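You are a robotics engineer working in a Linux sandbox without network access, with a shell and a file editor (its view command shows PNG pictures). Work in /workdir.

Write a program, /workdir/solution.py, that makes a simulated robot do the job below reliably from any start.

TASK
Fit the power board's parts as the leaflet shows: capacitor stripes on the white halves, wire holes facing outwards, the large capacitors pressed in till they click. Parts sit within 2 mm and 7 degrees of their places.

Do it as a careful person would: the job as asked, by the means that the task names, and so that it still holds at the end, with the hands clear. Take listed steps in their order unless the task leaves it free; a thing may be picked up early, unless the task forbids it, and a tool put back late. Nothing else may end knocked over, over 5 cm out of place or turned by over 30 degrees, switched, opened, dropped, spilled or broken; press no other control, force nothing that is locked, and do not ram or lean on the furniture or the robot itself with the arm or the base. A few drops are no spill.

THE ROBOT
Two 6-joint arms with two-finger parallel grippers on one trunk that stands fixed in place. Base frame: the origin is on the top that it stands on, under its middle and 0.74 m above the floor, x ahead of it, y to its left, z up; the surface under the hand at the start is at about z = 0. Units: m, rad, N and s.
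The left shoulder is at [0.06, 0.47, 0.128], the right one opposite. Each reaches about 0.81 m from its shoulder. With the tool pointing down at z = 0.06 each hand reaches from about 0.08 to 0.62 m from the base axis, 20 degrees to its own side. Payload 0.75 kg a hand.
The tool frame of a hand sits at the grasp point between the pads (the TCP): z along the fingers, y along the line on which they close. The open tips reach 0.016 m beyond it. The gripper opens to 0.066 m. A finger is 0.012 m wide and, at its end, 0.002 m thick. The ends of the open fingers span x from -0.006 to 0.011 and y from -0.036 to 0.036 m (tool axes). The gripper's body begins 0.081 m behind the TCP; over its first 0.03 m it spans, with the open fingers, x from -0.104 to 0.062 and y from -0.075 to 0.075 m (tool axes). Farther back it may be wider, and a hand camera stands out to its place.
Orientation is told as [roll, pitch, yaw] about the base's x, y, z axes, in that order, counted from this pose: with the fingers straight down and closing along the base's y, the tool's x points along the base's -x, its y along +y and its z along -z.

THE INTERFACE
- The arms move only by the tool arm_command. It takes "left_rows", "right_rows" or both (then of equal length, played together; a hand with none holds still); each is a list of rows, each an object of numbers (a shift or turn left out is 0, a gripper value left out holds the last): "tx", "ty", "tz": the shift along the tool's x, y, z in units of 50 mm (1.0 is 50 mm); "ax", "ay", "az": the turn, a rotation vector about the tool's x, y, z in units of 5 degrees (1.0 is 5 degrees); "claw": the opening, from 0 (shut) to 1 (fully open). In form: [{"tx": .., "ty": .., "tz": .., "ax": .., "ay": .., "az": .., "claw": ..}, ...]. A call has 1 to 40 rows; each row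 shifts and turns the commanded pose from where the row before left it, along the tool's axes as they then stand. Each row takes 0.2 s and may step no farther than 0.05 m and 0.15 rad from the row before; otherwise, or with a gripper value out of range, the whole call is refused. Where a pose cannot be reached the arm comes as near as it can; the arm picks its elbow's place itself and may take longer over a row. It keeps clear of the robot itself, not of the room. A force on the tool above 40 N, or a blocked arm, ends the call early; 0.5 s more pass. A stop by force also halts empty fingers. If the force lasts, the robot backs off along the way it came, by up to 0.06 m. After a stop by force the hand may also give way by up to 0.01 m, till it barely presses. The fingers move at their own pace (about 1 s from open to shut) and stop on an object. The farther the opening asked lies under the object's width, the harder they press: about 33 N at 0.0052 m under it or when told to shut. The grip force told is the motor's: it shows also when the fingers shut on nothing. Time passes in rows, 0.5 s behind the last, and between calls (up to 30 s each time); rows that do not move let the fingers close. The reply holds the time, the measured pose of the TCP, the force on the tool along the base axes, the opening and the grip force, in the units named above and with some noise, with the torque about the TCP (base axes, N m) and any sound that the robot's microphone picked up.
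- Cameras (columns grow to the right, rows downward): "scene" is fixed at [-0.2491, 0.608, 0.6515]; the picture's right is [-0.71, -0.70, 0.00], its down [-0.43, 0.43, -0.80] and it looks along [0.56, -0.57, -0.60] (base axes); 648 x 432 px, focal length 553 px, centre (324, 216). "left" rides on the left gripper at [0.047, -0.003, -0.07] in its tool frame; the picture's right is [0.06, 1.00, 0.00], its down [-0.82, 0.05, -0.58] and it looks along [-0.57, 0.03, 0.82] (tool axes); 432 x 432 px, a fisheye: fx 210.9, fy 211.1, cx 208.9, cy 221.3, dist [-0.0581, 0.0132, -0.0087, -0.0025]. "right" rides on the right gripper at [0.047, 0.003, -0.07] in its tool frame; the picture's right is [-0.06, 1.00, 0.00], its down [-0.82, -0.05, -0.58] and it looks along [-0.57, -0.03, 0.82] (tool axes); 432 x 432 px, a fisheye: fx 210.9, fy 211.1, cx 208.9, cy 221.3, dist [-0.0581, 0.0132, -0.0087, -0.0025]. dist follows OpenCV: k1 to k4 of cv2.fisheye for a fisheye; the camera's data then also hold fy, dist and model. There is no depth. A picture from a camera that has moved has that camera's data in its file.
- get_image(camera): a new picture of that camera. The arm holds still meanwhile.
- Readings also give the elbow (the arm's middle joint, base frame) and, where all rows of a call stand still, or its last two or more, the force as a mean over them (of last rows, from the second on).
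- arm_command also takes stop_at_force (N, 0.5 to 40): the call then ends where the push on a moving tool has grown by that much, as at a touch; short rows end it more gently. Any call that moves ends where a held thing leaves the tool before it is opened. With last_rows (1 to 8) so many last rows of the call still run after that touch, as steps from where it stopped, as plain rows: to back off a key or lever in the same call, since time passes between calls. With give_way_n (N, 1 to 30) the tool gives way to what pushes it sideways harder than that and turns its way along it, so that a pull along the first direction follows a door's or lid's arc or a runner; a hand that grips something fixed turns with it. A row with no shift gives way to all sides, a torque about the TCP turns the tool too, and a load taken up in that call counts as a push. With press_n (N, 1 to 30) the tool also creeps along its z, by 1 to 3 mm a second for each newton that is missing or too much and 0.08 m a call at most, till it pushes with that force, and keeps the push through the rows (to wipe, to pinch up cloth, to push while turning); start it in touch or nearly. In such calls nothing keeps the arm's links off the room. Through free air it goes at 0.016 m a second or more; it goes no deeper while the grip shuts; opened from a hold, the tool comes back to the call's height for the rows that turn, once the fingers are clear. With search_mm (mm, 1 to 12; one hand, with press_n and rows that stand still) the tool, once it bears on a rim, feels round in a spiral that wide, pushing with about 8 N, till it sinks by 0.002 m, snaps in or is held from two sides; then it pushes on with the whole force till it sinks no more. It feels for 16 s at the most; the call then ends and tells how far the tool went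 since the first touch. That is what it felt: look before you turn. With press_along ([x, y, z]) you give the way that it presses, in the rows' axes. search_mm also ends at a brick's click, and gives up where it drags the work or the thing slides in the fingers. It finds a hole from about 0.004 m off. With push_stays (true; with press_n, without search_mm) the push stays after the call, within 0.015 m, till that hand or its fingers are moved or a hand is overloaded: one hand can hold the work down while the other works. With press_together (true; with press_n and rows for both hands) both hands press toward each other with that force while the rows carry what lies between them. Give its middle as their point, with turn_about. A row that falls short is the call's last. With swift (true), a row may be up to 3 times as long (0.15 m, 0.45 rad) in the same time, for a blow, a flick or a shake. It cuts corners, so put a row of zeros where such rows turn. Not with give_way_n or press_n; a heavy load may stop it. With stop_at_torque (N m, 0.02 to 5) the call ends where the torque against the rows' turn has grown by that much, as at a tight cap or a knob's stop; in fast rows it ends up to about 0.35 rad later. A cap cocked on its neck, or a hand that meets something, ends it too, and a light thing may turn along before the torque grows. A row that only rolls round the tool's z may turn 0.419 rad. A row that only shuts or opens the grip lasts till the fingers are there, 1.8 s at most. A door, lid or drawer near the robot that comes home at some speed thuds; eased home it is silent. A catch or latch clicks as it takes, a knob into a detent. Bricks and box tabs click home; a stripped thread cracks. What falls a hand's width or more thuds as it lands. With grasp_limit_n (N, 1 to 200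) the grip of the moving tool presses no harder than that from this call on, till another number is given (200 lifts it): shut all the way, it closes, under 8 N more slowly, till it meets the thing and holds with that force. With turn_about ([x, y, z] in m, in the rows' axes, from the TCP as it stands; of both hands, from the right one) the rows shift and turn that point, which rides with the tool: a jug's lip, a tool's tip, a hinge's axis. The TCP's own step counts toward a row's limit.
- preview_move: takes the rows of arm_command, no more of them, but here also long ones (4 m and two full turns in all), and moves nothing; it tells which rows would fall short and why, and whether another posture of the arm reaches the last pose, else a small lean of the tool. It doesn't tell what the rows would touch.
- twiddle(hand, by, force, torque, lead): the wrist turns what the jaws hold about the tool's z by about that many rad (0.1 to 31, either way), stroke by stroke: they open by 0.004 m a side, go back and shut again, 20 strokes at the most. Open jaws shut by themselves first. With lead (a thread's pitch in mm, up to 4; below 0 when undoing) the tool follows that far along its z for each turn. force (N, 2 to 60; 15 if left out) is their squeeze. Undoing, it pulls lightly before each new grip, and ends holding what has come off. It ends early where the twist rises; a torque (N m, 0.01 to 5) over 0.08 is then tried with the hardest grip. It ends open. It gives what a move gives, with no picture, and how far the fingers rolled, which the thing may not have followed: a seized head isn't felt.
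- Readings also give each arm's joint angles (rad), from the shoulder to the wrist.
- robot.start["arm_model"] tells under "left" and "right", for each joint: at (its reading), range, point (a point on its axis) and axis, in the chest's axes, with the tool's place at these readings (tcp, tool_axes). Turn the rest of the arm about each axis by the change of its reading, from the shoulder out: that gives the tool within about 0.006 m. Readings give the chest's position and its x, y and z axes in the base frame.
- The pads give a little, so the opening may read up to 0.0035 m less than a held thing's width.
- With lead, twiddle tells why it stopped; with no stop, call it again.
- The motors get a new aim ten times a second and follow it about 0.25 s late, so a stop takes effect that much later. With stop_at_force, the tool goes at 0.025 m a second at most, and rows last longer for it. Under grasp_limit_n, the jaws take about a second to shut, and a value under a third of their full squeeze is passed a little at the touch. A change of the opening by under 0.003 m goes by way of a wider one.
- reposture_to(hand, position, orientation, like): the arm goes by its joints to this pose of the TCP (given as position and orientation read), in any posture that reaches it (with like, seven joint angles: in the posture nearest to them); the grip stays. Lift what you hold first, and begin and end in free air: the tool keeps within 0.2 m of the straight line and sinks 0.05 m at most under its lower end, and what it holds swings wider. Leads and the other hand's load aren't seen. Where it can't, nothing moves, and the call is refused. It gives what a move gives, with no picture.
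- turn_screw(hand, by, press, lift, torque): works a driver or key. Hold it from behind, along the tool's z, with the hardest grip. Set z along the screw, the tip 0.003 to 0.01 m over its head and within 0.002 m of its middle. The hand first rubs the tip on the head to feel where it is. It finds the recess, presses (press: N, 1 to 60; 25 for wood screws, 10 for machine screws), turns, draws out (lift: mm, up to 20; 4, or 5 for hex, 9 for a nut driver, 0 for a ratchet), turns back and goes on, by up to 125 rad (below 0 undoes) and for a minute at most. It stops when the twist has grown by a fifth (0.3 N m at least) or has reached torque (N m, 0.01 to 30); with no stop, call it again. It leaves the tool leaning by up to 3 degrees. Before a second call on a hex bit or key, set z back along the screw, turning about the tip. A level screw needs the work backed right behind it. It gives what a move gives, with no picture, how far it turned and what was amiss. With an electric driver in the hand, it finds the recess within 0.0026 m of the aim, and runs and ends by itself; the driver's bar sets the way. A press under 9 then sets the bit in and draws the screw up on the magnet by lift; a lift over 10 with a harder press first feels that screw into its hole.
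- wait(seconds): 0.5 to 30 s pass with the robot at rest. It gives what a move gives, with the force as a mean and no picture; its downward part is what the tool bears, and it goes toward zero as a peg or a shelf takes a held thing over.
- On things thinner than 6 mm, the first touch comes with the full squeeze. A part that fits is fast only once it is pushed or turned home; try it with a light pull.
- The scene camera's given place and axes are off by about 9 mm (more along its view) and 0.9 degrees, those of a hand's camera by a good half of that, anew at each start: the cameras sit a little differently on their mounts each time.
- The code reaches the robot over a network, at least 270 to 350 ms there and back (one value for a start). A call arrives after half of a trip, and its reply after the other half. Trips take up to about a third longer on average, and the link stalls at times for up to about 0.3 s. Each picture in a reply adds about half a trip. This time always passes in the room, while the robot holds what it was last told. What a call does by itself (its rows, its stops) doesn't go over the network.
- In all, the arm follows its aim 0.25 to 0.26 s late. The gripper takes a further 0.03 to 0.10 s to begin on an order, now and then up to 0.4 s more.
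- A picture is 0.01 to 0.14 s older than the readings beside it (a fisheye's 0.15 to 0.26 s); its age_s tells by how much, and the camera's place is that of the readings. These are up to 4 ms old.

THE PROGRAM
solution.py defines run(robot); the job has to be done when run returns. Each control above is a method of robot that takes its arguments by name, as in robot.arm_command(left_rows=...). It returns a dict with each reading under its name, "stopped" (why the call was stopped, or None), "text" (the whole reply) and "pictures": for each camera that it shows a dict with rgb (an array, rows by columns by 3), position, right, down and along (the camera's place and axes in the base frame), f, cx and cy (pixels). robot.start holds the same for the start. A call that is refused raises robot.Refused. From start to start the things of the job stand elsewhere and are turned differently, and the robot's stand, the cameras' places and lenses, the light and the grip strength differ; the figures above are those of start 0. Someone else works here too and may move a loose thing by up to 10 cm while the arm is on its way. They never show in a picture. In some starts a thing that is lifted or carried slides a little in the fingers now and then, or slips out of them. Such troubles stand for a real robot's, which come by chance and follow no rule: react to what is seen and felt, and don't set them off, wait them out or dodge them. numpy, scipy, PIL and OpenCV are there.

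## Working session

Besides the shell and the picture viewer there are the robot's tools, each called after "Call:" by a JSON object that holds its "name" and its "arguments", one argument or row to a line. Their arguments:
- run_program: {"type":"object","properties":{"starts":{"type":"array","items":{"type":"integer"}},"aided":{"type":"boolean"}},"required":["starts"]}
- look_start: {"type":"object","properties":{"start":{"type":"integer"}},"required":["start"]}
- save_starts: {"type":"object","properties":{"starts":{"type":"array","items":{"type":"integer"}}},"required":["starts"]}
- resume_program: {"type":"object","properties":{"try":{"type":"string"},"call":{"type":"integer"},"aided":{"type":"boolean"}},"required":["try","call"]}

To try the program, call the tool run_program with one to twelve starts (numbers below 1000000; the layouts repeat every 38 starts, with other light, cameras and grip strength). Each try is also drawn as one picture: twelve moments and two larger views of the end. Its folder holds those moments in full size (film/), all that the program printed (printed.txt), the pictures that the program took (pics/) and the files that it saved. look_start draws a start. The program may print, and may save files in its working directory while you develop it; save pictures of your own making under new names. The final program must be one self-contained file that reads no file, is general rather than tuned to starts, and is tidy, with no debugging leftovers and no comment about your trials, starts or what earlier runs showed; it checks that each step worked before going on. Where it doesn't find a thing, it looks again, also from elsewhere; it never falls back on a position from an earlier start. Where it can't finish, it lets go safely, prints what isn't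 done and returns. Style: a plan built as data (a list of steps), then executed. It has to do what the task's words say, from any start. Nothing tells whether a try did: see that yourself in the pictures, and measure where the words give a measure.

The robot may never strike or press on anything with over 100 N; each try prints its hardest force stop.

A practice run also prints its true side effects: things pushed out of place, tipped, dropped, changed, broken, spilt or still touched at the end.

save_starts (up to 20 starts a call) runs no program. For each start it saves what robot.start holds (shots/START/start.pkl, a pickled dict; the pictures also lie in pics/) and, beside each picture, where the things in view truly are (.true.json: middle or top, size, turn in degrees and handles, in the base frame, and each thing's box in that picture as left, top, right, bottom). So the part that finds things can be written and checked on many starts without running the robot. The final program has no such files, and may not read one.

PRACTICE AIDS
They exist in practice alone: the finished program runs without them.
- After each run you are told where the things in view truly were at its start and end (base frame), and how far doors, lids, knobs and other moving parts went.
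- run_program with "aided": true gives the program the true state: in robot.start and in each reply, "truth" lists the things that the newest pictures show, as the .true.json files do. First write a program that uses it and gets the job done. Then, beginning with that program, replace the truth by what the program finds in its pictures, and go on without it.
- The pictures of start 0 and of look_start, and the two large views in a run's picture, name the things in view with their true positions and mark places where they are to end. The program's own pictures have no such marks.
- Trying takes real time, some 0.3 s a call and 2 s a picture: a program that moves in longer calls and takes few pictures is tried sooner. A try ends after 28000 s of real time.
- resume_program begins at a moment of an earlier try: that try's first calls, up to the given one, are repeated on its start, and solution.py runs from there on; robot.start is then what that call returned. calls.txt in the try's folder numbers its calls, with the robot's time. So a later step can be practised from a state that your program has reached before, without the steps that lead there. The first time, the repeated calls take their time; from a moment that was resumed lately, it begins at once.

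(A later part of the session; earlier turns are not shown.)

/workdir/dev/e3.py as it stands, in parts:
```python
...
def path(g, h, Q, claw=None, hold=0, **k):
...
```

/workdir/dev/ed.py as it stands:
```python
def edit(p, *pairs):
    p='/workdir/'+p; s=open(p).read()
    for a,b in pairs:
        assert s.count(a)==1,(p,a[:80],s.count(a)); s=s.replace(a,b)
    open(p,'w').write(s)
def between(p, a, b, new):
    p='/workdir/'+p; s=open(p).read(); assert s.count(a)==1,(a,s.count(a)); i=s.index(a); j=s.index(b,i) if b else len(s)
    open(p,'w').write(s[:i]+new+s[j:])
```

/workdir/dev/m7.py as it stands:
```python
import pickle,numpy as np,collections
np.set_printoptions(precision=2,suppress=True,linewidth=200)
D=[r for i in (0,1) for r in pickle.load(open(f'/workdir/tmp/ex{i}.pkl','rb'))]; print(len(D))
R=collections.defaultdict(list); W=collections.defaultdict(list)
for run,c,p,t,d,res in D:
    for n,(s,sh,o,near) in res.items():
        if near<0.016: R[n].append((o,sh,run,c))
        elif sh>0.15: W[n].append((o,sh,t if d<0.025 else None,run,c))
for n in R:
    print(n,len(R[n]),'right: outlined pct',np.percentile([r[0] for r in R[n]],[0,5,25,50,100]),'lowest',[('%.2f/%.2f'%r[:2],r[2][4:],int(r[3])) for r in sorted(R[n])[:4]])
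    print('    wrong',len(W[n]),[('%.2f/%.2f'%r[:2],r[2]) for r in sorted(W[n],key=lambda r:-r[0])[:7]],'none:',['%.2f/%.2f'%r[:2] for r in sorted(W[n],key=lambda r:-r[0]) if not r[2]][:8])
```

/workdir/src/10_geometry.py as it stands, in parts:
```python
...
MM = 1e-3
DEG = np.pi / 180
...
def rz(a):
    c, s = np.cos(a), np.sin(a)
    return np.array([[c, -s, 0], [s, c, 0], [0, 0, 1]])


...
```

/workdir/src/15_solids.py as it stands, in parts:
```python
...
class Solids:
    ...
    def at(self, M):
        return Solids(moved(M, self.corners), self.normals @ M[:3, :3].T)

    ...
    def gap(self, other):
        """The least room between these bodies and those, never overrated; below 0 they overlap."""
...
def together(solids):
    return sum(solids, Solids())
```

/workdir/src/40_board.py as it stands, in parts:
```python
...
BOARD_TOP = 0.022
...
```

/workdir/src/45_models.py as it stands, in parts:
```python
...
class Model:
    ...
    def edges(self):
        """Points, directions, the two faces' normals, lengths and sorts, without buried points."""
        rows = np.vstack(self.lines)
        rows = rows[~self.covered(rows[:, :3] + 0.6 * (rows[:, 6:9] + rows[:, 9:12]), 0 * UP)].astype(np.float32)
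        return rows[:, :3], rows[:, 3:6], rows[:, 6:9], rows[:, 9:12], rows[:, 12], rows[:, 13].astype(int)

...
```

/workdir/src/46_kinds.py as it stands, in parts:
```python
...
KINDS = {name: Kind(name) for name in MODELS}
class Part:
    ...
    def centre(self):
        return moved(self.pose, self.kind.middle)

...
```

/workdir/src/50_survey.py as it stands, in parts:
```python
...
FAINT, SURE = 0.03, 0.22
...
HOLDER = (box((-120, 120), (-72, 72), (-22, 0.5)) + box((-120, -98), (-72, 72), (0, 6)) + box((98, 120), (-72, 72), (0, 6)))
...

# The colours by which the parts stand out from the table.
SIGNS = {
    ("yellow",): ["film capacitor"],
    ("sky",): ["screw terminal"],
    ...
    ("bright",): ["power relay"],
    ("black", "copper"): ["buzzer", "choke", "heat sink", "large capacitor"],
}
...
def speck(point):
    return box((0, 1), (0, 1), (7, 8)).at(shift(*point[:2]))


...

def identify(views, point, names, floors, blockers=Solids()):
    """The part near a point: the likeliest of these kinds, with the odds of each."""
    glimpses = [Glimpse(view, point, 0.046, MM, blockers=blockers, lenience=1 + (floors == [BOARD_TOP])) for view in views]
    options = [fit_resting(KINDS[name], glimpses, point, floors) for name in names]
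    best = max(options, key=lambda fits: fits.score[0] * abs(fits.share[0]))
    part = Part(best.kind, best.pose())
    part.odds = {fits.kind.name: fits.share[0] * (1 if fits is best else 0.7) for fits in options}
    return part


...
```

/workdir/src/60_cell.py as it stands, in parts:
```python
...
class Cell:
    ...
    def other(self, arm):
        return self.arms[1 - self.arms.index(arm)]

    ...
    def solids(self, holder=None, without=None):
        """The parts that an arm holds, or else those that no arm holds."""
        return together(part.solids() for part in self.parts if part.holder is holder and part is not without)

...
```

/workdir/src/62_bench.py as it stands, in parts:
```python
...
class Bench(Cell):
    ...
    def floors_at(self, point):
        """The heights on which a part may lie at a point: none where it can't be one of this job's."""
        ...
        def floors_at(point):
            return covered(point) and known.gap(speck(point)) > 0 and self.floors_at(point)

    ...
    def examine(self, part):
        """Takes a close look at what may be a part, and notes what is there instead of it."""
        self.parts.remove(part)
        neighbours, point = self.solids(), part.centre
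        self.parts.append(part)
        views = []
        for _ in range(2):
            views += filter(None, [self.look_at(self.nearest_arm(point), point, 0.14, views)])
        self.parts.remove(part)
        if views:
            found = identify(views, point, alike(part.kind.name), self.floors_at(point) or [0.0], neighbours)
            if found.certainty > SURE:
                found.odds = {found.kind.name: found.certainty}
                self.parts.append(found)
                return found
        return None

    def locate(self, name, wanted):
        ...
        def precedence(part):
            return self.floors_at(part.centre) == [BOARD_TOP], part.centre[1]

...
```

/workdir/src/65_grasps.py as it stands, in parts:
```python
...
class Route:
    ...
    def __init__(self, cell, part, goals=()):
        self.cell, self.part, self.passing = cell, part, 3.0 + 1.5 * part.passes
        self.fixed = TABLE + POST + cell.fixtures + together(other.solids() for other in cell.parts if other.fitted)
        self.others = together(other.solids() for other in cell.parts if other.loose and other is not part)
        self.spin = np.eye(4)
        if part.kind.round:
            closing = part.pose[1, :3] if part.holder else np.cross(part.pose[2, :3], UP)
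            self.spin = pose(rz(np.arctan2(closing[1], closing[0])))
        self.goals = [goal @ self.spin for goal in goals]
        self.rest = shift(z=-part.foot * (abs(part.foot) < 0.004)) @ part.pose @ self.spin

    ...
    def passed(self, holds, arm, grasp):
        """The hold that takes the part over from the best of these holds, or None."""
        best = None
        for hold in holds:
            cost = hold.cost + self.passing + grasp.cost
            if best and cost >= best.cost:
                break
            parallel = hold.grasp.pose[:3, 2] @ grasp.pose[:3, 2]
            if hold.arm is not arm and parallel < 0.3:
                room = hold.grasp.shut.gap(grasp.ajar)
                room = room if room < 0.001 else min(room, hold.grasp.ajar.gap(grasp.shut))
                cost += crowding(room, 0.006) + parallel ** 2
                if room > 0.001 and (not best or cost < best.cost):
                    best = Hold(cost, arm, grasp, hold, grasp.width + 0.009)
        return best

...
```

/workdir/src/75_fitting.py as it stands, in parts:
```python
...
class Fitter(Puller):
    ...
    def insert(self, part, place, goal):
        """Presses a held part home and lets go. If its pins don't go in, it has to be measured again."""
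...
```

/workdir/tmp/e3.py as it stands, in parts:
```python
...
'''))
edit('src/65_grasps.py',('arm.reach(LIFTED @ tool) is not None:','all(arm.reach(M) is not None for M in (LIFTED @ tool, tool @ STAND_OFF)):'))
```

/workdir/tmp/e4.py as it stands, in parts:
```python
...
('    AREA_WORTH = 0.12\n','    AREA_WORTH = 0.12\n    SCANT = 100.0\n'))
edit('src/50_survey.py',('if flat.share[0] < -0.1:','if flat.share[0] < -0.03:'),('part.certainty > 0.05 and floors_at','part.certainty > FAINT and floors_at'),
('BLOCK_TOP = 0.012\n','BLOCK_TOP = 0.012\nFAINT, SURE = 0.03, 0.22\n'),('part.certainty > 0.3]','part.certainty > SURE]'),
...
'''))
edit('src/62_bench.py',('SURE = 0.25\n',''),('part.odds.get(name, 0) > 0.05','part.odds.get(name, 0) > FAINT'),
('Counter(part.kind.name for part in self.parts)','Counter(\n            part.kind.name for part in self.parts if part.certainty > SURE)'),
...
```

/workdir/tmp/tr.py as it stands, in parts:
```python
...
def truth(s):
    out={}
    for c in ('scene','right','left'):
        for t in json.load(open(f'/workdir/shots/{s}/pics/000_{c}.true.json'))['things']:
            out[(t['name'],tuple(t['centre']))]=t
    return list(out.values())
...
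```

```bash
cd /workdir/dev; cat >> m7.py <<'E'
print()
B=[r for r in D if len(r[5])==4]
for name,f in dict(old=lambda s,sh,o:s*abs(sh),o1=lambda s,sh,o:s*o,o2=lambda s,sh,o:s*o**2,o3=lambda s,sh,o:s*o**3,o4=lambda s,sh,o:s*o**4,sho=lambda s,sh,o:s*abs(sh)*o,sho2=lambda s,sh,o:s*abs(sh)*o*o,sho3=lambda s,sh,o:s*abs(sh)*o**3).items():
    m=[]
    for run,c,p,t,d,res in B:
        if t in res and res[t][3]<0.016 and d<0.02:
            v={n:f(*r[:3]) for n,r in res.items()}; rival=max((n for n in v if n!=t),key=v.get); m.append((v[t]/max(v[rival],1e-6),t[:5],rival[:5],run[4:],int(c)))
    print(name,len(m),[('%.2f'%x[0],)+x[1:] for x in sorted(m)[:12:2]])
print('ghosts')
for run,c,p,t,d,res in B:
    n=max(res,key=lambda n:res[n][0]*abs(res[n][1])*res[n][2]**2)
    if res[n][1]>0.2 and (res[n][3]>0.016 or res[n][2]<0.45): print(run,int(c),(p*1000).round(),t,'%.0f'%(d*1000),n,np.array(res[n]))
E
python m7.py | sed -n '/^old/,$p'
```

```text
old 177 [('0.87', 'buzze', 'large', 'start0', 318), ('1.04', 'heat ', 'large', 'start4', 2177), ('1.53', 'buzze', 'large', 'start2', 660), ('1.64', 'heat ', 'large', 'start6', 2285), ('1.70', 'choke', 'large', 'start9', 611), ('1.73', 'heat ', 'large', 'start27', 1609)]
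o1 177 [('0.82', 'heat ', 'large', 'start4', 1579), ('1.67', 'heat ', 'large', 'start4', 1530), ('1.77', 'heat ', 'large', 'start4', 1362), ('1.79', 'buzze', 'heat ', 'start0', 474), ('1.84', 'heat ', 'large', 'start36', 2202), ('1.89', 'heat ', 'large', 'start27', 1609)]
o2 177 [('0.44', 'heat ', 'large', 'start4', 1579), ('2.01', 'heat ', 'large', 'start6', 2285), ('2.09', 'heat ', 'large', 'start36', 2166), ('2.22', 'heat ', 'large', 'start13', 1660), ('2.31', 'heat ', 'large', 'start27', 1638), ('2.44', 'heat ', 'large', 'start27', 1609)]
o3 177 [('0.23', 'heat ', 'large', 'start4', 1579), ('2.31', 'heat ', 'large', 'start6', 2285), ('2.45', 'heat ', 'large', 'start36', 2202), ('2.57', 'heat ', 'large', 'start13', 1660), ('2.76', 'heat ', 'large', 'start9', 1361), ('3.24', 'heat ', 'large', 'start8', 1725)]
o4 177 [('0.13', 'heat ', 'large', 'start4', 1579), ('2.66', 'heat ', 'large', 'start6', 2285), ('2.82', 'heat ', 'large', 'start36', 2202), ('3.09', 'heat ', 'large', 'start4', 1530), ('3.34', 'heat ', 'large', 'start9', 1361), ('3.96', 'heat ', 'large', 'start8', 1725)]
sho 177 [('0.74', 'heat ', 'large', 'start4', 1579), ('1.89', 'heat ', 'large', 'start6', 2285), ('2.13', 'heat ', 'large', 'start36', 2166), ('2.23', 'heat ', 'large', 'start27', 1609), ('2.29', 'heat ', 'large', 'start27', 1638), ('2.37', 'heat ', 'large', 'start9', 1361)]
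sho2 177 [('0.40', 'heat ', 'large', 'start4', 1579), ('2.18', 'heat ', 'large', 'start6', 2285), ('2.44', 'heat ', 'large', 'start36', 2166), ('2.69', 'heat ', 'large', 'start27', 1638), ('2.87', 'heat ', 'large', 'start9', 1361), ('2.88', 'heat ', 'large', 'start27', 1609)]
sho3 177 [('0.21', 'heat ', 'large', 'start4', 1579), ('2.50', 'heat ', 'large', 'start6', 2285), ('2.79', 'heat ', 'large', 'start36', 2166), ('3.17', 'heat ', 'large', 'start27', 1638), ('3.53', 'heat ', 'large', 'start4', 1530), ('3.73', 'heat ', 'large', 'start27', 1609)]
ghosts
025_start4 1319 [ 280. -261.   47.] heat sink 24 heat sink [270.21   0.28   0.38   0.01]
025_start4 1579 [ 220. -259.   34.] heat sink 4 large capacitor [270.93   0.26   0.3    0.62]
025_start4 1603 [206. -40.  24.] power relay 32 heat sink [239.1    0.25   0.42   0.22]
025_start4 2054 [ 191. -271.   22.] heat sink 11 heat sink [463.69   0.39   0.34   0.  ]
025_start4 2151 [145. -12.  23.] heat sink 14 heat sink [700.61   0.41   0.3    0.02]
025_start4 2177 [154.  -5.  23.] heat sink 18 large capacitor [473.9    0.36   0.2    0.17]
025_start4 2206 [141.   2.  23.] heat sink 29 large capacitor [381.04   0.31   0.22   0.18]
025_start4 2227 [156.  11.  15.] heat sink 56 large capacitor [588.1    0.48   0.33   0.15]
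025_start4 2326 [203. -62.  20.] power relay 30 large capacitor [598.89   0.42   0.17   0.12]
025_start4 2337 [ 51. -48.  12.] heat sink 115 large capacitor [358.46   0.33   0.11   0.27]
029_start0 528 [ 123. -375.   24.] heat sink 98 buzzer [98.87  0.33  0.42  0.27]
029_start0 712 [253. 103.  25.] film capacitor 54 heat sink [277.43   0.21   0.35   0.4 ]
029_start0 1355 [175. 495.  23.] transformer 177 buzzer [78.7   0.26  0.47  0.68]
029_start36 391 [ 254. -328.   23.] small capacitor 30 large capacitor [450.6    0.36   0.43   0.44]
029_start36 401 [ 200. -326.   24.] small capacitor 24 large capacitor [314.61   0.3    0.42   0.46]
029_start36 1414 [ 258. -329.   18.] small capacitor 34 large capacitor [505.37   0.39   0.44   0.44]
025_start5 2345 [585. 249.  24.] large capacitor 33 large capacitor [387.71   0.34   0.1    0.02]
025_start5 2502 [ 417. -277.   12.] heat sink 208 large capacitor [322.27   0.24   0.32   0.3 ]
025_start5 2529 [ 379. -284.   13.] heat sink 200 large capacitor [316.84   0.26   0.29   0.29]
025_start5 2548 [ 394. -285.   12.] heat sink 206 heat sink [331.44   0.35   0.31   0.22]
025_start5 2565 [166. 471.  25.] screw terminal 416 large capacitor [296.12   0.28   0.32   0.5 ]
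025_start5 2587 [221. 105.  40.] screw terminal 47 heat sink [202.14   0.26   0.38   0.21]
029_start1 419 [172. 483.  19.] screw terminal 53 heat sink [521.33   0.36   0.29   0.51]
029_start1 2239 [149. 478.  12.] large capacitor 183 heat sink [502.16   0.25   0.14   0.54]
029_start27 1638 [ 355. -162.    6.] heat sink 14 heat sink [1000.62    0.52    0.42    0.01]
029_start4 1530 [107.  -7.  27.] heat sink 4 heat sink [437.64   0.41   0.38   0.  ]
029_start4 1642 [ 41. 101.  21.] heat sink 145 large capacitor [532.53   0.45   0.22   0.4 ]
029_start4 1658 [116.  52.  19.] heat sink 61 large capacitor [553.2    0.45   0.28   0.37]
029_start4 1689 [120.  47.  27.] heat sink 63 heat sink [505.13   0.39   0.31   0.06]
029_start4 1726 [113.  46.  14.] heat sink 54 large capacitor [388.02   0.31   0.22   0.39]
029_start4 1747 [125.  36.  16.] heat sink 50 large capacitor [465.91   0.37   0.33   0.38]
029_start4 1770 [37. 58. 12.] heat sink 118 large capacitor [509.82   0.39   0.15   0.43]
029_start4 1911 [ 36. 116.  12.] heat sink 162 large capacitor [559.91   0.45   0.22   0.31]
029_start4 1949 [ 27. 103.  12.] heat sink 140 large capacitor [605.46   0.46   0.21   0.31]
029_start4 2223 [183.  10.  11.] screw terminal 41 large capacitor [452.57   0.34   0.23   0.11]
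029_start4 2272 [201.  66.  24.] screw terminal 23 heat sink [269.05   0.26   0.42   0.68]
029_start4 2303 [205.  63.  21.] screw terminal 19 heat sink [241.63   0.24   0.4    0.62]
029_start4 2359 [ 45. -45.  20.] screw terminal 188 large capacitor [309.74   0.33   0.16   0.27]
029_start4 2419 [271. 150.  12.] film capacitor 100 heat sink [257.43   0.23   0.38   0.92]
029_start4 2629 [574. 559.  22.] heat sink 558 large capacitor [252.77   0.29   0.28   0.62]
029_start4 2641 [652. 565.  19.] heat sink 609 heat sink [186.31   0.23   0.44   0.61]
```

```bash
cd /workdir; cp -r src bak/src_2030; (cd dev; (python sv2.py 0 & python sv2.py 1; wait) > ../tmp/sv_old.txt 2>&1 ) ; python - <<'E'
import sys; sys.path.insert(0,'dev')
from ed import *
edit('src/50_survey.py',
('''    """The part near a point: the likeliest of these kinds, with the odds of each."""''','''    """The part near a point: the likeliest of these kinds, with the odds of each. A shadow is told by its lack of edges."""'''),
('''fits.score[0] * abs(fits.share[0]))''','''fits.score[0] * fits.outlined[0] ** 2)'''),
('''{fits.kind.name: fits.share[0] * (1 if fits is best else 0.7) for fits in options}''','''{fits.kind.name: fits.share[0] * min(fits.outlined[0] / 0.55, 1) * (1 if fits is best else 0.7) for fits in options}'''))
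edit('src/62_bench.py',
('''            if found.certainty > SURE:
                found.odds''','''            fitted = together(other.solids() for other in self.parts if other.fitted)
            if found.certainty > SURE and found.solids().gap(fitted) > -0.004:
                found.odds'''),
('''            return self.floors_at(part.centre) == [BOARD_TOP], part.centre[1]''','''            return HOLDER.at(self.board).gap(speck(part.centre)) < 0, part.centre[1]'''))
E
cd dev; (python sv2.py 0 & python sv2.py 1; wait) > ../tmp/sv_new.txt 2>&1; for f in old new; do echo $f; sort ../tmp/sv_$f.txt | sed 's/np.float64//g' | cut -c1-230; done
```

```text
Still running in the background as job /tmp/bash_jobs.1000/e7b663c5c5a4 (pid 11971).
```

```bash
cd /workdir; awk '/== fit the buzzer/{f=1} /== fit the screw/{f=0} f' runs/029_start1/trace.txt | cut -c1-170 | head -90
```

```text
 345  == fit the buzzer at (82, 0) mm of the board cpu 107
 352  examined buzzer 0.49 -> None None
 363  examined large capacitor 0.49 -> large capacitor [169. 293.  12.] t91 foot -0.9 0.60 true [168. 296.  13.] t90
 377  examined heat sink 0.35 -> heat sink [457.  72.   6.] t89 foot -0.3 0.61 true [458.  70.   7.] t90
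 390  examined choke 0.40 -> choke [130.  56.  16.] t1 foot -0.8 0.60 true [132.  58.  14.] t0
 403  examined large capacitor 0.41 -> large capacitor [350. 179.  12.] t90 foot -0.1 0.43 true [349. 182.  13.] t90
 424  examined heat sink 0.22 -> large capacitor [149. 478.  12.] t90 foot -0.5 0.44 true [168. 296.  13.] t90
 424  SEARCH buzzer [ 0.462 -0.059  0.013]
 488  examined buzzer 0.58 -> buzzer [477.   1.  10.] t35 foot -2.2 0.67 true [479.   2.   8.] t34
 488  route l(0,30,h11) 1.2 cpu 0.8
 501  spot 0.59 [ 1.  1. -1.] [0.2 0.1 0.1]
 507  closed l(0,30,h11) width 16.8/17.6
 509  route l(0,0,h11) 0.0 cpu 0.0
 531  held 0.60 905 rival 905 [  2.  -1. -64.] [ 0.1  0.1 -1. ] sway [-0.   0.5  1. ]
 531  route l(1,0,h10) r(180,90,h3) l(15,30,h11) 10.0 cpu 0.5
 547  slide 0.2 share 0.57
 556  spot 0.36 [-2.  2.  2.] [-1.8 -0.9 -2. ]
 564  closed r(180,90,h3) width 16.8/17.6
 566  route r(180,180,h3) l(15,120,h11) 7.0 cpu 0.5
 588  slide 1.3 share 0.61
 597  spot 0.49 [-4. -1.  0.] [-1.5  1.6 -1.7]
 612  TROUBLE the fingers missed the buzzer ['fit', 'advance', 'hand_over', 'close_on']
 626  route r(180,180,h3) l(15,120,h11) 7.0 cpu 0.4
 655  held 0.64 822 rival 816 [ -1.   1. 180.] [0.1 0.4 2.4] sway [0.1 0.9 1. ]
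 655  route r(179,0,h0) l(15,120,h11) 6.8 cpu 0.5
 674  slide 0.3 share 0.62
 683  spot 0.50 [-3. -1.  1.] [-0.5  0.4 -0.2]
 698  TROUBLE the fingers missed the buzzer ['fit', 'advance', 'hand_over', 'close_on']
 714  route r(179,0,h0) l(15,120,h11) 6.8 cpu 0.7
 741  held 0.64 934 rival 932 [   0.   -1. -180.] [ 0.1 -0.5 -0.3] sway [0.3 1.2 1.5]
 741  route r(179,0,h1) l(15,120,h11) 6.8 cpu 0.6
 756  slide 0.0 share 0.62
 765  spot 0.47 [-3. -1.  1.] [-0.7  1.7 -0.4]
 778  TROUBLE the fingers missed the buzzer ['fit', 'advance', 'hand_over', 'close_on']
 792  route r(179,0,h1) l(15,120,h11) 6.8 cpu 0.8
 820  held 0.60 867 rival 867 [  -0.    1. -178.] [ 0.1  0.1 -0.2] sway [0.2 0.8 1.4]
 820  route r(180,0,h1) l(15,120,h11) 6.8 cpu 0.8
 835  slide 0.3 share 0.65
 844  spot 0.46 [-3. -1.  0.] [-1.1  0.8 -0.7]
 858  TROUBLE the fingers missed the buzzer ['fit', 'advance', 'hand_over', 'close_on']
 871  PUT_DOWN buzzer
 887  examined buzzer 0.67 -> buzzer [  97. -104.    7.] t180 foot -0.3 0.59 true [  98. -102.   10.] t180
 887  route r(165,90,h3) l(0,0,h11) 5.3 cpu 2.3
 904  spot 0.62 [2. 1. 0.] [0.3 0.  0.4]
 910  closed r(165,90,h3) width 16.8/17.6
 912  route r(165,180,h2) l(0,90,h11) 4.6 cpu 0.9
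 921  slide 3.0 share 0.62
 944  held 0.56 808 rival 807 [-1.  1.  1.] [-2.4  0.2 -1.6] sway [0.7 1.  1. ]
 944  route r(164,0,h5) l(0,90,h11) 5.0 cpu 0.7
 959  slide 0.0 share 0.66
 965  spot 0.42 [-0.  0. -0.] [-1.3  1.9 -0.3]
 971  closed l(0,90,h11) width 16.8/17.6
 974  route l(0,0,h11) 0.0 cpu 0.0
1002  held 0.64 1005 rival 1005 [   1.   -0. -179.] [-1.   0.   0.9] sway [0.1 0.5 1. ]
1002  route l(1,180,h12) 0.0 cpu 0.0
1002  insert tilt 1
1019   board q 0.86 [-0.02  0.29  0.68]
1019   slide 0.0 share 0.58
1029   peck aim [0. 0.] hover [0.2 0.2 0.2] [-0.4 -0.5 -2.8] end [0.  0.2 0.2] [-0.5 -0.5 -2.9] F-2
1030   bear 7 [-0.1  0.3  0.2] [-0.6 -0.4  0.9] F6
1045  seat buzzer 2 0.68 [-0.2 -1.2 -0.1] [-0.2 -0.8  0.2] true [2.  0.2] z+0.2 yaw -2 tilt 0
```

```bash
cd /workdir; python - <<'E'
import sys; sys.path.insert(0,'dev')
from ed import *
edit('src/65_grasps.py',
('''        self.cell, self.part, self.passing = cell, part, 3.0 + 1.5 * part.passes
''','''        self.cell, self.part = cell, part
        self.passing, self.least_room = 3.0 + 1.5 * part.passes, 0.001 + 0.0015 * min(part.troubles, 2)
'''),
('''                room = room if room < 0.001 else min''','''                room = room if room < self.least_room else min'''),
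('''                if room > 0.001 and (not best''','''                if room > self.least_room and (not best'''))
E
cd dev; python - <<'E'
from lib import *
for s in range(38):
    T=truth(s); B=[t for t in T if 'block' in t['name']]
    for t in T:
        if t['name'] in KINDS and t['tilt']<8 and t['centre'][2]>0.0115+(KINDS[t['name']].size[2]-0.006)/2:
            b=min(B,key=lambda b:np.linalg.norm(np.array(b['centre'])-t['centre'])); d=rz(-b['yaw']*DEG)@(np.array(t['centre'])-b['centre'])
            if t['name'] in('heat sink','transformer'): print(s,t['name'],t['centre'],t['yaw'],'block',b['size'],b['yaw'],(d[:2]/MM).round())
E
awk '/== fit the heat sink/{f=1} /== fit the large/{f=0} f' ../runs/029_start4/trace.txt | cut -c1-190 | head -32; awk '/heat sink/{f=1} f' ../runs/028_start35/trace.txt | cut -c1-190 | head -20;  awk '/heat sink/{f=1} f' ../runs/028_start4/trace.txt | cut -c1-190 | head -20
```

```text
1285  == fit the heat sink at (72, 42) mm of the board cpu 146
1296  examined heat sink 0.44 -> heat sink [ 277. -236.   31.] t0 foot 6.1 0.50 true [ 274. -236.   28.] t0
1296  support 23 steady [ 445. -191.   12.] t56 cpu 1.5
1296  rocking r(0,90,h18) way 95 [-38, 38] cpu 1.8
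1307  spot 0.47 [-1. -0. -0.] [-0.3 -0.4  0.1]
1313  closed r(0,90,h18) width 12.7/12.6
1313  support 22 steady [ 445. -191.   12.] t56 cpu 1.5
1333  touch [ 444.9 -191.6   15.8] F [1.6, 0.1, 5.4]
1335  bear 20 [-33.8 124.6  16.3] [228.5 132.5 -12.8] F28
1336  bear 22.0 [-133.5  120.3   -3.9] [288.9 -19.5   6.6] F8
1342  STOPPED right stopped in row 2 (right hand): the force on the tool passed its limit at 46 N (the readings are from after the stop); the commanded pose is now the measured one
1342  STOPPED left stopped in row 2 (right hand): the force on the tool passed its limit at 46 N (the readings are from after the stop); the commanded pose is now the measured one
1343  STOPPED right stopped in row 2 (right hand): the force on the tool passed its limit at 46 N (the readings are from after the stop); the commanded pose is now the measured one
1344  tip -38 None at -27 z0.1 w 0.0 0.0 0.0 0.0 -0.2 -0.5 -0.2 F 8 7 19 14 5 3 14 M1.01
1352  TROUBLE the right arm was stopped: stopped in row 2 (right hand): the force on the tool passed its limit at 46 N (the readings are from after the stop); the commanded pose is now the m
1367  examined heat sink 0.50 -> heat sink [ 271. -263.   31.] t1 foot 5.7 0.54 true [ 269. -263.   28.] t0
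1367  support 1 steady [ 407. -194.   12.] t50 cpu 1.4
1367  rocking r(15,90,h18) way 97 [-30, 38] cpu 1.8
1379  spot 0.48 [-0.  0. -0.] [-0.3 -0.2  0.5]
1384  closed r(15,90,h18) width 12.7/12.6
1384  support 1 steady [ 407. -194.   12.] t50 cpu 1.6
1396  touch [ 405.9 -192.6    9.6] F [-6.7, 12.1, 0.8]
1397  bear 20 [ -4.9 135.   17.8] [233.7  91.1 -18.5] F23
1399  bear 22.0 [ 128.6 -111.9   18.7] [313.9 -48.    6.3] F18
1404  tip -30 True at -27 z0.8 w 0.3 0.3 0.3 0.3 0.3 F 18 3 15 13 32 M0.72
1408  free True 0.53 block [None, None] opening 13.0 12.5
1433  TROUBLE the right arm fell short of its aim ['take', 'pull_out', 'inspect', 'follow']
1444  route r(15,90,h17) 0.0 cpu 0.2
1466  STOPPED right stopped in row 12 (right hand): the held thing left the tool; the commanded pose is now the measured one
1466  STOPPED left stopped in row 12 (right hand): the held thing left the tool; the commanded pose is now the measured one
1467  STOPPED right stopped in row 12 (right hand): the held thing left the tool; the commanded pose is now the measured one
1468  TROUBLE the right arm was stopped: stopped in row 12 (right hand): the held thing left the tool; the commanded pose is now the measured one ['advance', 'inspect', 'follow', 'send']
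 220  examined heat sink 0.38 -> heat sink [ 394. -189.   30.] t0 foot 5.7 0.48 true [ 405. -184.   28.] t0
 220  rocking r(15,0,h18) way -30 [-46, 38] cpu 0.3
 234  spot 0.51 [-1.  1. -0.] [ 0.5 -0.5  0.7]
 240  closed r(15,0,h18) width 34.1/34.8
 240  support 87 False cpu 0.0
 243  tip -46 None at -6 z1.2 w 0.0 0.4 F 22 10 M0.42
 247  TROUBLE the right arm does not reach far enough ['take', 'pull_out', 'tip', 'move']
 262  examined heat sink 0.48 -> heat sink [ 391. -190.   32.] t2 foot 6.3 0.45 true [ 401. -185.   29.] t4
 262  rocking r(0,90,h18) way -120 [30, -46] cpu 0.2
 272  spot 0.52 [-1. -1. -0.] [-0.1 -0.4 -0.2]
 278  closed r(0,90,h18) width 12.3/12.6
 278  support 25 steady [ 184. -155.   12.] t15 cpu 1.7
 294  touch [ 184.6 -154.9   16.8] F [-0.5, 4.5, 0.7]
 302  tip 30 True at 29 z-0.2 w 0.0 0.3 0.6 0.3 0.0 F 23 6 8 7 8 M0.63
 306  free True 0.67 block [None, None] opening 12.3 12.3
 346  held 0.51 2407  [ 0. 16. -0.] [ -0.6   0.8 -12.6] sway [ 1.8 -3.7  2.9]
 346  route r(16,90,h9) 0.0 cpu 0.3
 346  insert tilt 16
 360   board q 0.77 [-0.08  0.52 -0.05]
 360   slide 4.5 share 0.57
 281  examined heat sink 0.43 -> heat sink [ 276. -236.   31.] t0 foot 5.9 0.51 true [ 274. -236.   28.] t0
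 281  rocking r(15,90,h18) way 95 [-38, 46] cpu 0.2
 291  spot 0.49 [-2. -0.  1.] [ 0.2 -0.6  0.2]
 297  closed r(15,90,h18) width 13.0/12.6
 297  support 21 False cpu 1.6
 300  bear 22.0 [ 128.5 -112.6   19.5] [141.8  61.1   7.2] F21
 306  tip -38 True at -35 z2.5 w 0.0 0.0 0.0 0.0 0.0 -0.3 F 21 20 16 24 31 27 M0.78
 313  free False 0.26 block [(25, 34), (32, 34)] opening 12.7 12.5
 313  support 42 False cpu 1.0
 315  bear 12.928189726967602 [113.4 -90.6 -16.5] [166.4  66.4  14.1] F20
 325  STOPPED right stopped in row 1 (right hand): the held thing left the tool; the commanded pose is now the measured one
 326  tip 46 None at 17 z-8.0 w -0.5 -0.5 -0.5 -0.5 -0.5 -0.3 0.3 -0.3 -13.0 -13.0 F 20 22 24 20 15 16 20 29 5 8 M0.90
 330  TROUBLE the right arm was stopped: stopped in row 1 (right hand): the held thing left the tool; the commanded pose is now the measured one ['tip', 'move', 'follow', 'send']
 344  examined heat sink 0.51 -> heat sink [ 272. -254.   31.] t0 foot 5.9 0.44 true [ 270. -253.   28.] t0
 344  rocking r(0,0,h18) way -177 [-46, 46] cpu 0.3
 356  spot 0.52 [-0. -0.  1.] [0.1 0.1 0.2]
 365  closed r(0,0,h18) width 34.6/34.8
 365  support 136 False cpu 0.0
 366  bear 22.0 [-179.9   -5.6    0. ] [156.2  34.3  11.3] F14
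 369  tip -46 False at -15 z-4.3 w 0.2 1.8 5.2 F 14 7 15 M1.64Traceback (most recent call last):
  File "<stdin>", line 6, in <module>
ValueError: min() iterable argument is empty
```

```bash
cd /workdir; ps aux | grep sv2 | head; for f in old new; do echo $f; sort tmp/sv_$f.txt | sed 's/np.float64//g' | cut -c1-230; done
```

```text
agent    12356  0.0  0.0   4320  2696 ?        S    20:37   0:00 grep sv2
old
016_start11 14 blocks 2 [] extra [] cpu 74
016_start21 14 blocks 2 ['power relay  0.24'] extra [] cpu 48
016_start22 14 blocks 2 [] extra [] cpu 75
016_start23 14 blocks 2 [] extra [('large ', 271.0, -145.0, 0.29)] cpu 61
016_start25 14 blocks 2 [] extra [('heat s', 572.0, -190.0, 0.21)] cpu 70
016_start36 14 blocks 2 [] extra [('heat s', 202.0, -332.0, 0.31)] cpu 58
016_start7 14 blocks 2 [] extra [] cpu 73
022_start0 14 blocks 2 [] extra [('heat s', 556.0, 558.0, 0.22)] cpu 45
024_start15 14 blocks 2 [] extra [] cpu 54
024_start19 14 blocks 2 [] extra [('heat s', 170.0, 468.0, 0.24)] cpu 49
024_start2 14 blocks 2 ['small capacitor  0.08'] extra [('heat s', 171.0, 487.0, 0.25), ('small ', 219.0, 268.0, 0.07)] cpu 72
024_start20 14 blocks 2 [] extra [('heat s', 165.0, 474.0, 0.24), ('large ', 228.0, -385.0, 0.23), ('large ', 553.0, -239.0, 0.23), ('heat s', 567.0, -159.0, 0.21)] cpu 69
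024_start27 14 blocks 2 [] extra [('power ', 456.0, -407.0, 0.24)] cpu 60
024_start29 14 blocks 2 [] extra [] cpu 48
024_start34 14 blocks 2 [] extra [] cpu 39
024_start35 14 blocks 2 [] extra [] cpu 83
024_start4 14 blocks 2 [] extra [] cpu 68
024_start5 14 blocks 2 ['small capacitor  0.22'] extra [] cpu 59
024_start6 14 blocks 2 ['small capacitor  0.16'] extra [('heat s', 172.0, 483.0, 0.29)] cpu 56
new
016_start11 14 blocks 2 [] extra [] cpu 88
016_start22 14 blocks 2 [] extra [] cpu 78
016_start7 14 blocks 2 [] extra [] cpu 77
022_start0 14 blocks 2 [] extra [('heat s', 556.0, 558.0, 0.22)] cpu 52
024_start15 14 blocks 2 [] extra [] cpu 69
024_start19 14 blocks 2 ['screw terminal  0.24'] extra [('heat s', 170.0, 468.0, 0.21)] cpu 55
024_start2 14 blocks 2 ['small capacitor  0.05'] extra [('heat s', 171.0, 487.0, 0.24), ('small ', 219.0, 268.0, 0.05)] cpu 78
024_start20 14 blocks 2 [] extra [('heat s', 165.0, 474.0, 0.22), ('heat s', 567.0, -159.0, 0.16)] cpu 90
024_start27 14 blocks 2 [] extra [('power ', 456.0, -407.0, 0.18)] cpu 71
024_start29 14 blocks 2 [] extra [('heat s', 170.0, 493.0, 0.23)] cpu 56
024_start34 14 blocks 2 [] extra [] cpu 53
024_start35 14 blocks 2 ['screw terminal  0.21'] extra [] cpu 110
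024_start4 14 blocks 2 [] extra [] cpu 72
024_start5 14 blocks 2 ['small capacitor  0.20'] extra [] cpu 63
024_start6 14 blocks 2 ['small capacitor  0.12'] extra [('heat s', 172.0, 483.0, 0.29), ('small ', 215.0, -308.0, 0.08)] cpu 62
```

```bash
kill -- -$(cat /tmp/bash_jobs.1000/e7b663c5c5a4/pid); cd /workdir; python - <<'E'
import sys; sys.path.insert(0,'dev')
from ed import *
edit('src/50_survey.py',
('''    """The part near a point: the likeliest of these kinds, with the odds of each. A shadow is told by its lack of edges."""''','''    """The part near a point: the likeliest of these kinds, with the odds of each."""'''),
('''def identify(''','''def likelihood(fits):
    """How sure the best guess is. A shadow has a dark part's colour, but lacks its edges."""
    return fits.share[0] * (min(fits.outlined[0] / 0.55, 1) if fits.kind.name in DARK else 1)


def identify('''),
('''fits.share[0] * min(fits.outlined[0] / 0.55, 1) * (1 if fits is best''','''likelihood(fits) * (1 if fits is best'''),
('''# The colours by which the parts stand out from the table.
''','''# The colours by which the parts stand out from the table.
DARK = ["buzzer", "choke", "heat sink", "large capacitor"]
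'''),
('''("black", "copper"): ["buzzer", "choke", "heat sink", "large capacitor"],''','''("black", "copper"): DARK,'''))
E
cd dev; python - <<'E'
from lib import *
print({t['name'] for s in range(38) for t in truth(s)})
for s in range(38):
    T=truth(s); B=[t for t in T if 'block' in t['name']]
    for t in T:
        if t['name'] in('heat sink','transformer') and t['tilt']<8 and t['centre'][2]>0.0105+(KINDS[t['name']].size[2]-0.006)/2:
            b=min(B,key=lambda b:np.linalg.norm(np.array(b['centre'])-t['centre']),default=None)
            print(s,t['name'],t['centre'],t['yaw'],b and ('block',b['size'],b['yaw'],((rz(-b['yaw']*DEG)@(np.array(t['centre'])-b['centre']))[:2]/MM).round()))
E
```

```text
{'screw terminal', 'leaflet', 'choke', 'large capacitor', 'power board holder', 'control knob', 'buzzer', 'blade fuse', 'transformer', 'power relay', 'clock module', 'small capacitor', 'film capacitor', 'wide parts block', 'narrow parts block', 'heat sink'}
4 heat sink [0.274, -0.236, 0.028] 6.0 None
27 transformer [0.153, 0.206, 0.023] -118.0 None
29 transformer [0.31, 0.375, 0.023] 0.0 ('block', [0.06, 0.23, 0.012], -90.0, array([-540.,  -15.]))
35 heat sink [0.405, -0.184, 0.028] -29.0 None
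```

```bash
cd /workdir; grep -h -A1 " free [TF]" runs/02[4-9]_start*/trace.txt | grep -v '^--' | awk '/ free /{printf "%s %s %s | ", $3,$4,$6$7$8$9; getline; print $2,$3,$4}' | sort -k2,2n | cut -c1-90 | awk '{printf "%-75s", $0; if (NR%2==0) print ""}'; sed -n 1,46p src/41_pattern.py; cat dev/j4.py
```

```text
False -0.25 [(28,41),(36,43)] | tip -30 True                               False -0.20 [(10,7),(19,9)] | tip 46 True                                  
False 0.04 [(28,42),(36,43)] | STOPPED right stopped                       False 0.04 [(8,1),(13,3)] | tip -46 True                                   
False 0.14 [(29,42),(36,42)] | tip -38 True                                False 0.15 [(6,0),(10,2)] | tip 38 True                                    
False 0.26 [(25,34),(32,34)] | support 42 False                            False 0.32 [(23,27),(29,27)] | tip 46 True                                 
False 0.34 [(26,35),(32,34)] | STOPPED right stopped                       True 0.45 [(6,0),(6,0)] | held 0.71 2596                                   
False 0.53 [(9,2),(6,0)] | tip 46 True                                     True 0.53 [None,None]opening13.0 | TROUBLE the right                       
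False 0.55 [(6,0),(6,0)] | tip 46 True                                     False 0.57 [(6,0),(6,0)] | tip 46 True                                     
False 0.58 [(6,0),(6,0)] | tip -46 True                                    True 0.60 [(6,0),(6,0)] | held 0.71 2818                                   
True 0.65 [(6,0),(6,0)] | held 0.64 2429                                   True 0.65 [(6,0),(6,0)] | held 0.70 1508                                   
True 0.67 [None,None]opening12.3 | held 0.51 2407                          True 0.69 [(6,0),(6,0)] | held 0.72 2722                                   
True 0.69 [(6,0),(6,0)] | held 0.73 2656                                   True 0.72 [(6,0),(6,0)] | held 0.49 880                                    
True 0.73 [(6,0),(6,0)] | held 0.67 2662                                   True 0.74 [(6,0),(6,0)] | held 0.70 2648                                   
True 0.76 [(6,0),(6,0)] | held 0.66 2793                                   True 0.77 [(6,0),(6,0)] | held 0.64 1483                                   
True 0.78 [(6,0),(6,0)] | held 0.67 2448                                   True 0.78 [(6,0),(6,0)] | held 0.70 2840                                   
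True 0.78 [(6,0),(6,0)] | held 0.77 1591                                   True 0.80 [(6,0),(6,0)] | held 0.58 1267                                   
True 0.83 [(6,0),(6,0)] | held 0.57 806                                    True 0.83 [(6,0),(6,0)] | held 0.59 1199                                   
True 0.83 [(6,0),(6,0)] | held 0.69 2710                                   True 0.84 [(6,0),(6,0)] | held 0.47 804                                    
True 0.86 [(6,0),(6,0)] | held 0.65 2433                                   True 0.87 [(6,0),(6,0)] | held 0.61 1117                                   
True 0.88 [(6,0),(6,0)] | held 0.69 2623                                   True 0.88 [(6,0),(6,0)] | held 0.75 5336                                   
True 0.89 [(6,0),(6,0)] | held 0.57 818                                    True 0.89 [(6,0),(6,0)] | held 0.66 1180                                   
True 0.90 [(6,0),(6,0)] | held 0.50 881                                    True 0.90 [(6,0),(6,0)] | held 0.69 5380                                   
True 0.91 [(6,0),(6,0)] | held 0.54 1133                                   True 0.91 [(6,0),(6,0)] | held 0.61 1195                                   
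True 0.91 [(6,0),(6,0)] | held 0.68 2575                                   True 0.92 [(6,0),(6,0)] | held 0.67 907                                    
True 0.94 [(6,0),(6,0)] | held 0.52 1050                                   True 0.94 [(6,0),(6,0)] | held 0.66 1395                                   
True 0.95 [(6,0),(6,0)] | held 0.60 1180                                   True 0.96 [(6,0),(6,0)] | held 0.58 816                                    
True 0.96 [(6,0),(6,0)] | held 0.64 1409                                   True 0.96 [(6,0),(6,0)] | held 0.66 851                                    
True 0.96 [(6,0),(6,0)] | held 0.71 1561                                   True 0.97 [(6,0),(6,0)] | held 0.58 1148                                   
True 0.97 [(6,0),(6,0)] | held 0.63 1228                                   True 0.97 [(6,0),(6,0)] | held 0.64 1161                                   
True 0.97 [(6,0),(6,0)] | held 0.79 1559                                   True 0.98 [(6,0),(6,0)] | held 0.75 1586                                   
True 0.98 [(6,0),(6,0)] | held 0.76 1583                                   True 0.98 [(6,0),(6,0)] | held 0.78 2074                                   


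class BoardPattern:
    """The board's green pattern from above, by which it is found again when parts hide its holes."""

    REACH = np.array([94, 74])
    SCALES = (0.4, 1.0, 2.0)

    def __init__(self, views, board):
        self.patterns = {}
        for scale in self.SCALES:
            greens, weights = np.swapaxes([self.green(view, board, self.REACH, scale) for view in views], 0, 1)
            weights *= np.float32([view.worth(board[None, :3, 3])[0] + 5 for view in views])[:, None, None]
            seen = np.float32(weights.sum(0) > 0)
            self.patterns[scale] = detail((greens * weights).sum(0) / (weights.sum(0) + 1e-6), seen)

    @staticmethod
    def green(view, board, reach, scale, blockers=Solids()):
        rgb, seen = view.flat(board, reach, scale, blockers)
        return (rgb[..., 1] - rgb[..., 0]) / (rgb[..., 1] + rgb[..., 0] + 0.15), seen

    def refine(self, view, board, blockers):
        """The board's pose near a guess, and how well the picture agrees with it."""
        x = np.zeros(3)
        for scale in (1.0, 1.0, 2.0, 2.0):
            green, seen = self.green(view, board @ pose(rz(x[2]), (x[0], x[1], 0)), self.REACH, scale, blockers)
            now, known = detail(green, seen), self.patterns[scale] * seen
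            gx, gy = (g * seen * scale / MM for g in slopes(self.patterns[scale]))
            xs, ys = ((np.arange(n) - n // 2) / scale * MM for n in now.shape[::-1])
            J = np.stack([gx, gy, gy * xs - gx * ys[:, None]], -1).reshape(-1, 3)
            miss = (known - now * np.sqrt((known * known).sum() / ((now * now).sum() + 1e-9))).ravel()
            weighted = J.T / (1 + (miss / 0.05) ** 2) / 0.4 ** 2
            doubt = np.array([0.001, 0.001, 0.01])
            x += np.linalg.solve(weighted @ J + np.diag(doubt ** -2), weighted @ miss - x / doubt ** 2)
        return board @ pose(rz(x[2]), (x[0], x[1], 0)), agreement(now, known)

    def search(self, view, board, blockers):
        """Like refine, for a board that may have been moved a long way."""
        for scale, doubt, angles in ((0.4, 130, np.arange(-45, 46, 3)), (1.0, 5, np.arange(-3, 4))):
            options = []
            for turned in (board @ pose(rz(angle * DEG)) for angle in angles):
                now = detail(*self.green(view, turned, self.REACH + doubt, scale, blockers))
                _, score, _, place = cv2.minMaxLoc(cv2.matchTemplate(now, self.patterns[scale], cv2.TM_CCORR))
                options.append((score, turned @ shift(*(np.array(place) / scale - doubt) * MM)))
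            board = max(options, key=lambda option: option[0])[1]
        return self.refine(view, board, blockers)

def main(r):
    job = Job(r)
    for step in make_plan(job)[:2]: job.attempt(step)
    for p in [p for p in job.parts if p.kind.name == 'power relay' and p.centre[1] < 0 and p.centre[0] > 0.4]:
        job.parts.remove(p); job.parts.append(p); f = job.examine(p)
        if f: job.attempt(Step('relay', job.fit, (job.places[9],), tries=2)) if setattr(job, 'locate', lambda n, w, f=f: f) is None else 0
        del job.locate
    job.attempt(Step('sink', job.fit, (job.places[11],), tries=3))
    job.attempt(Step('back', job.draw_back))
```

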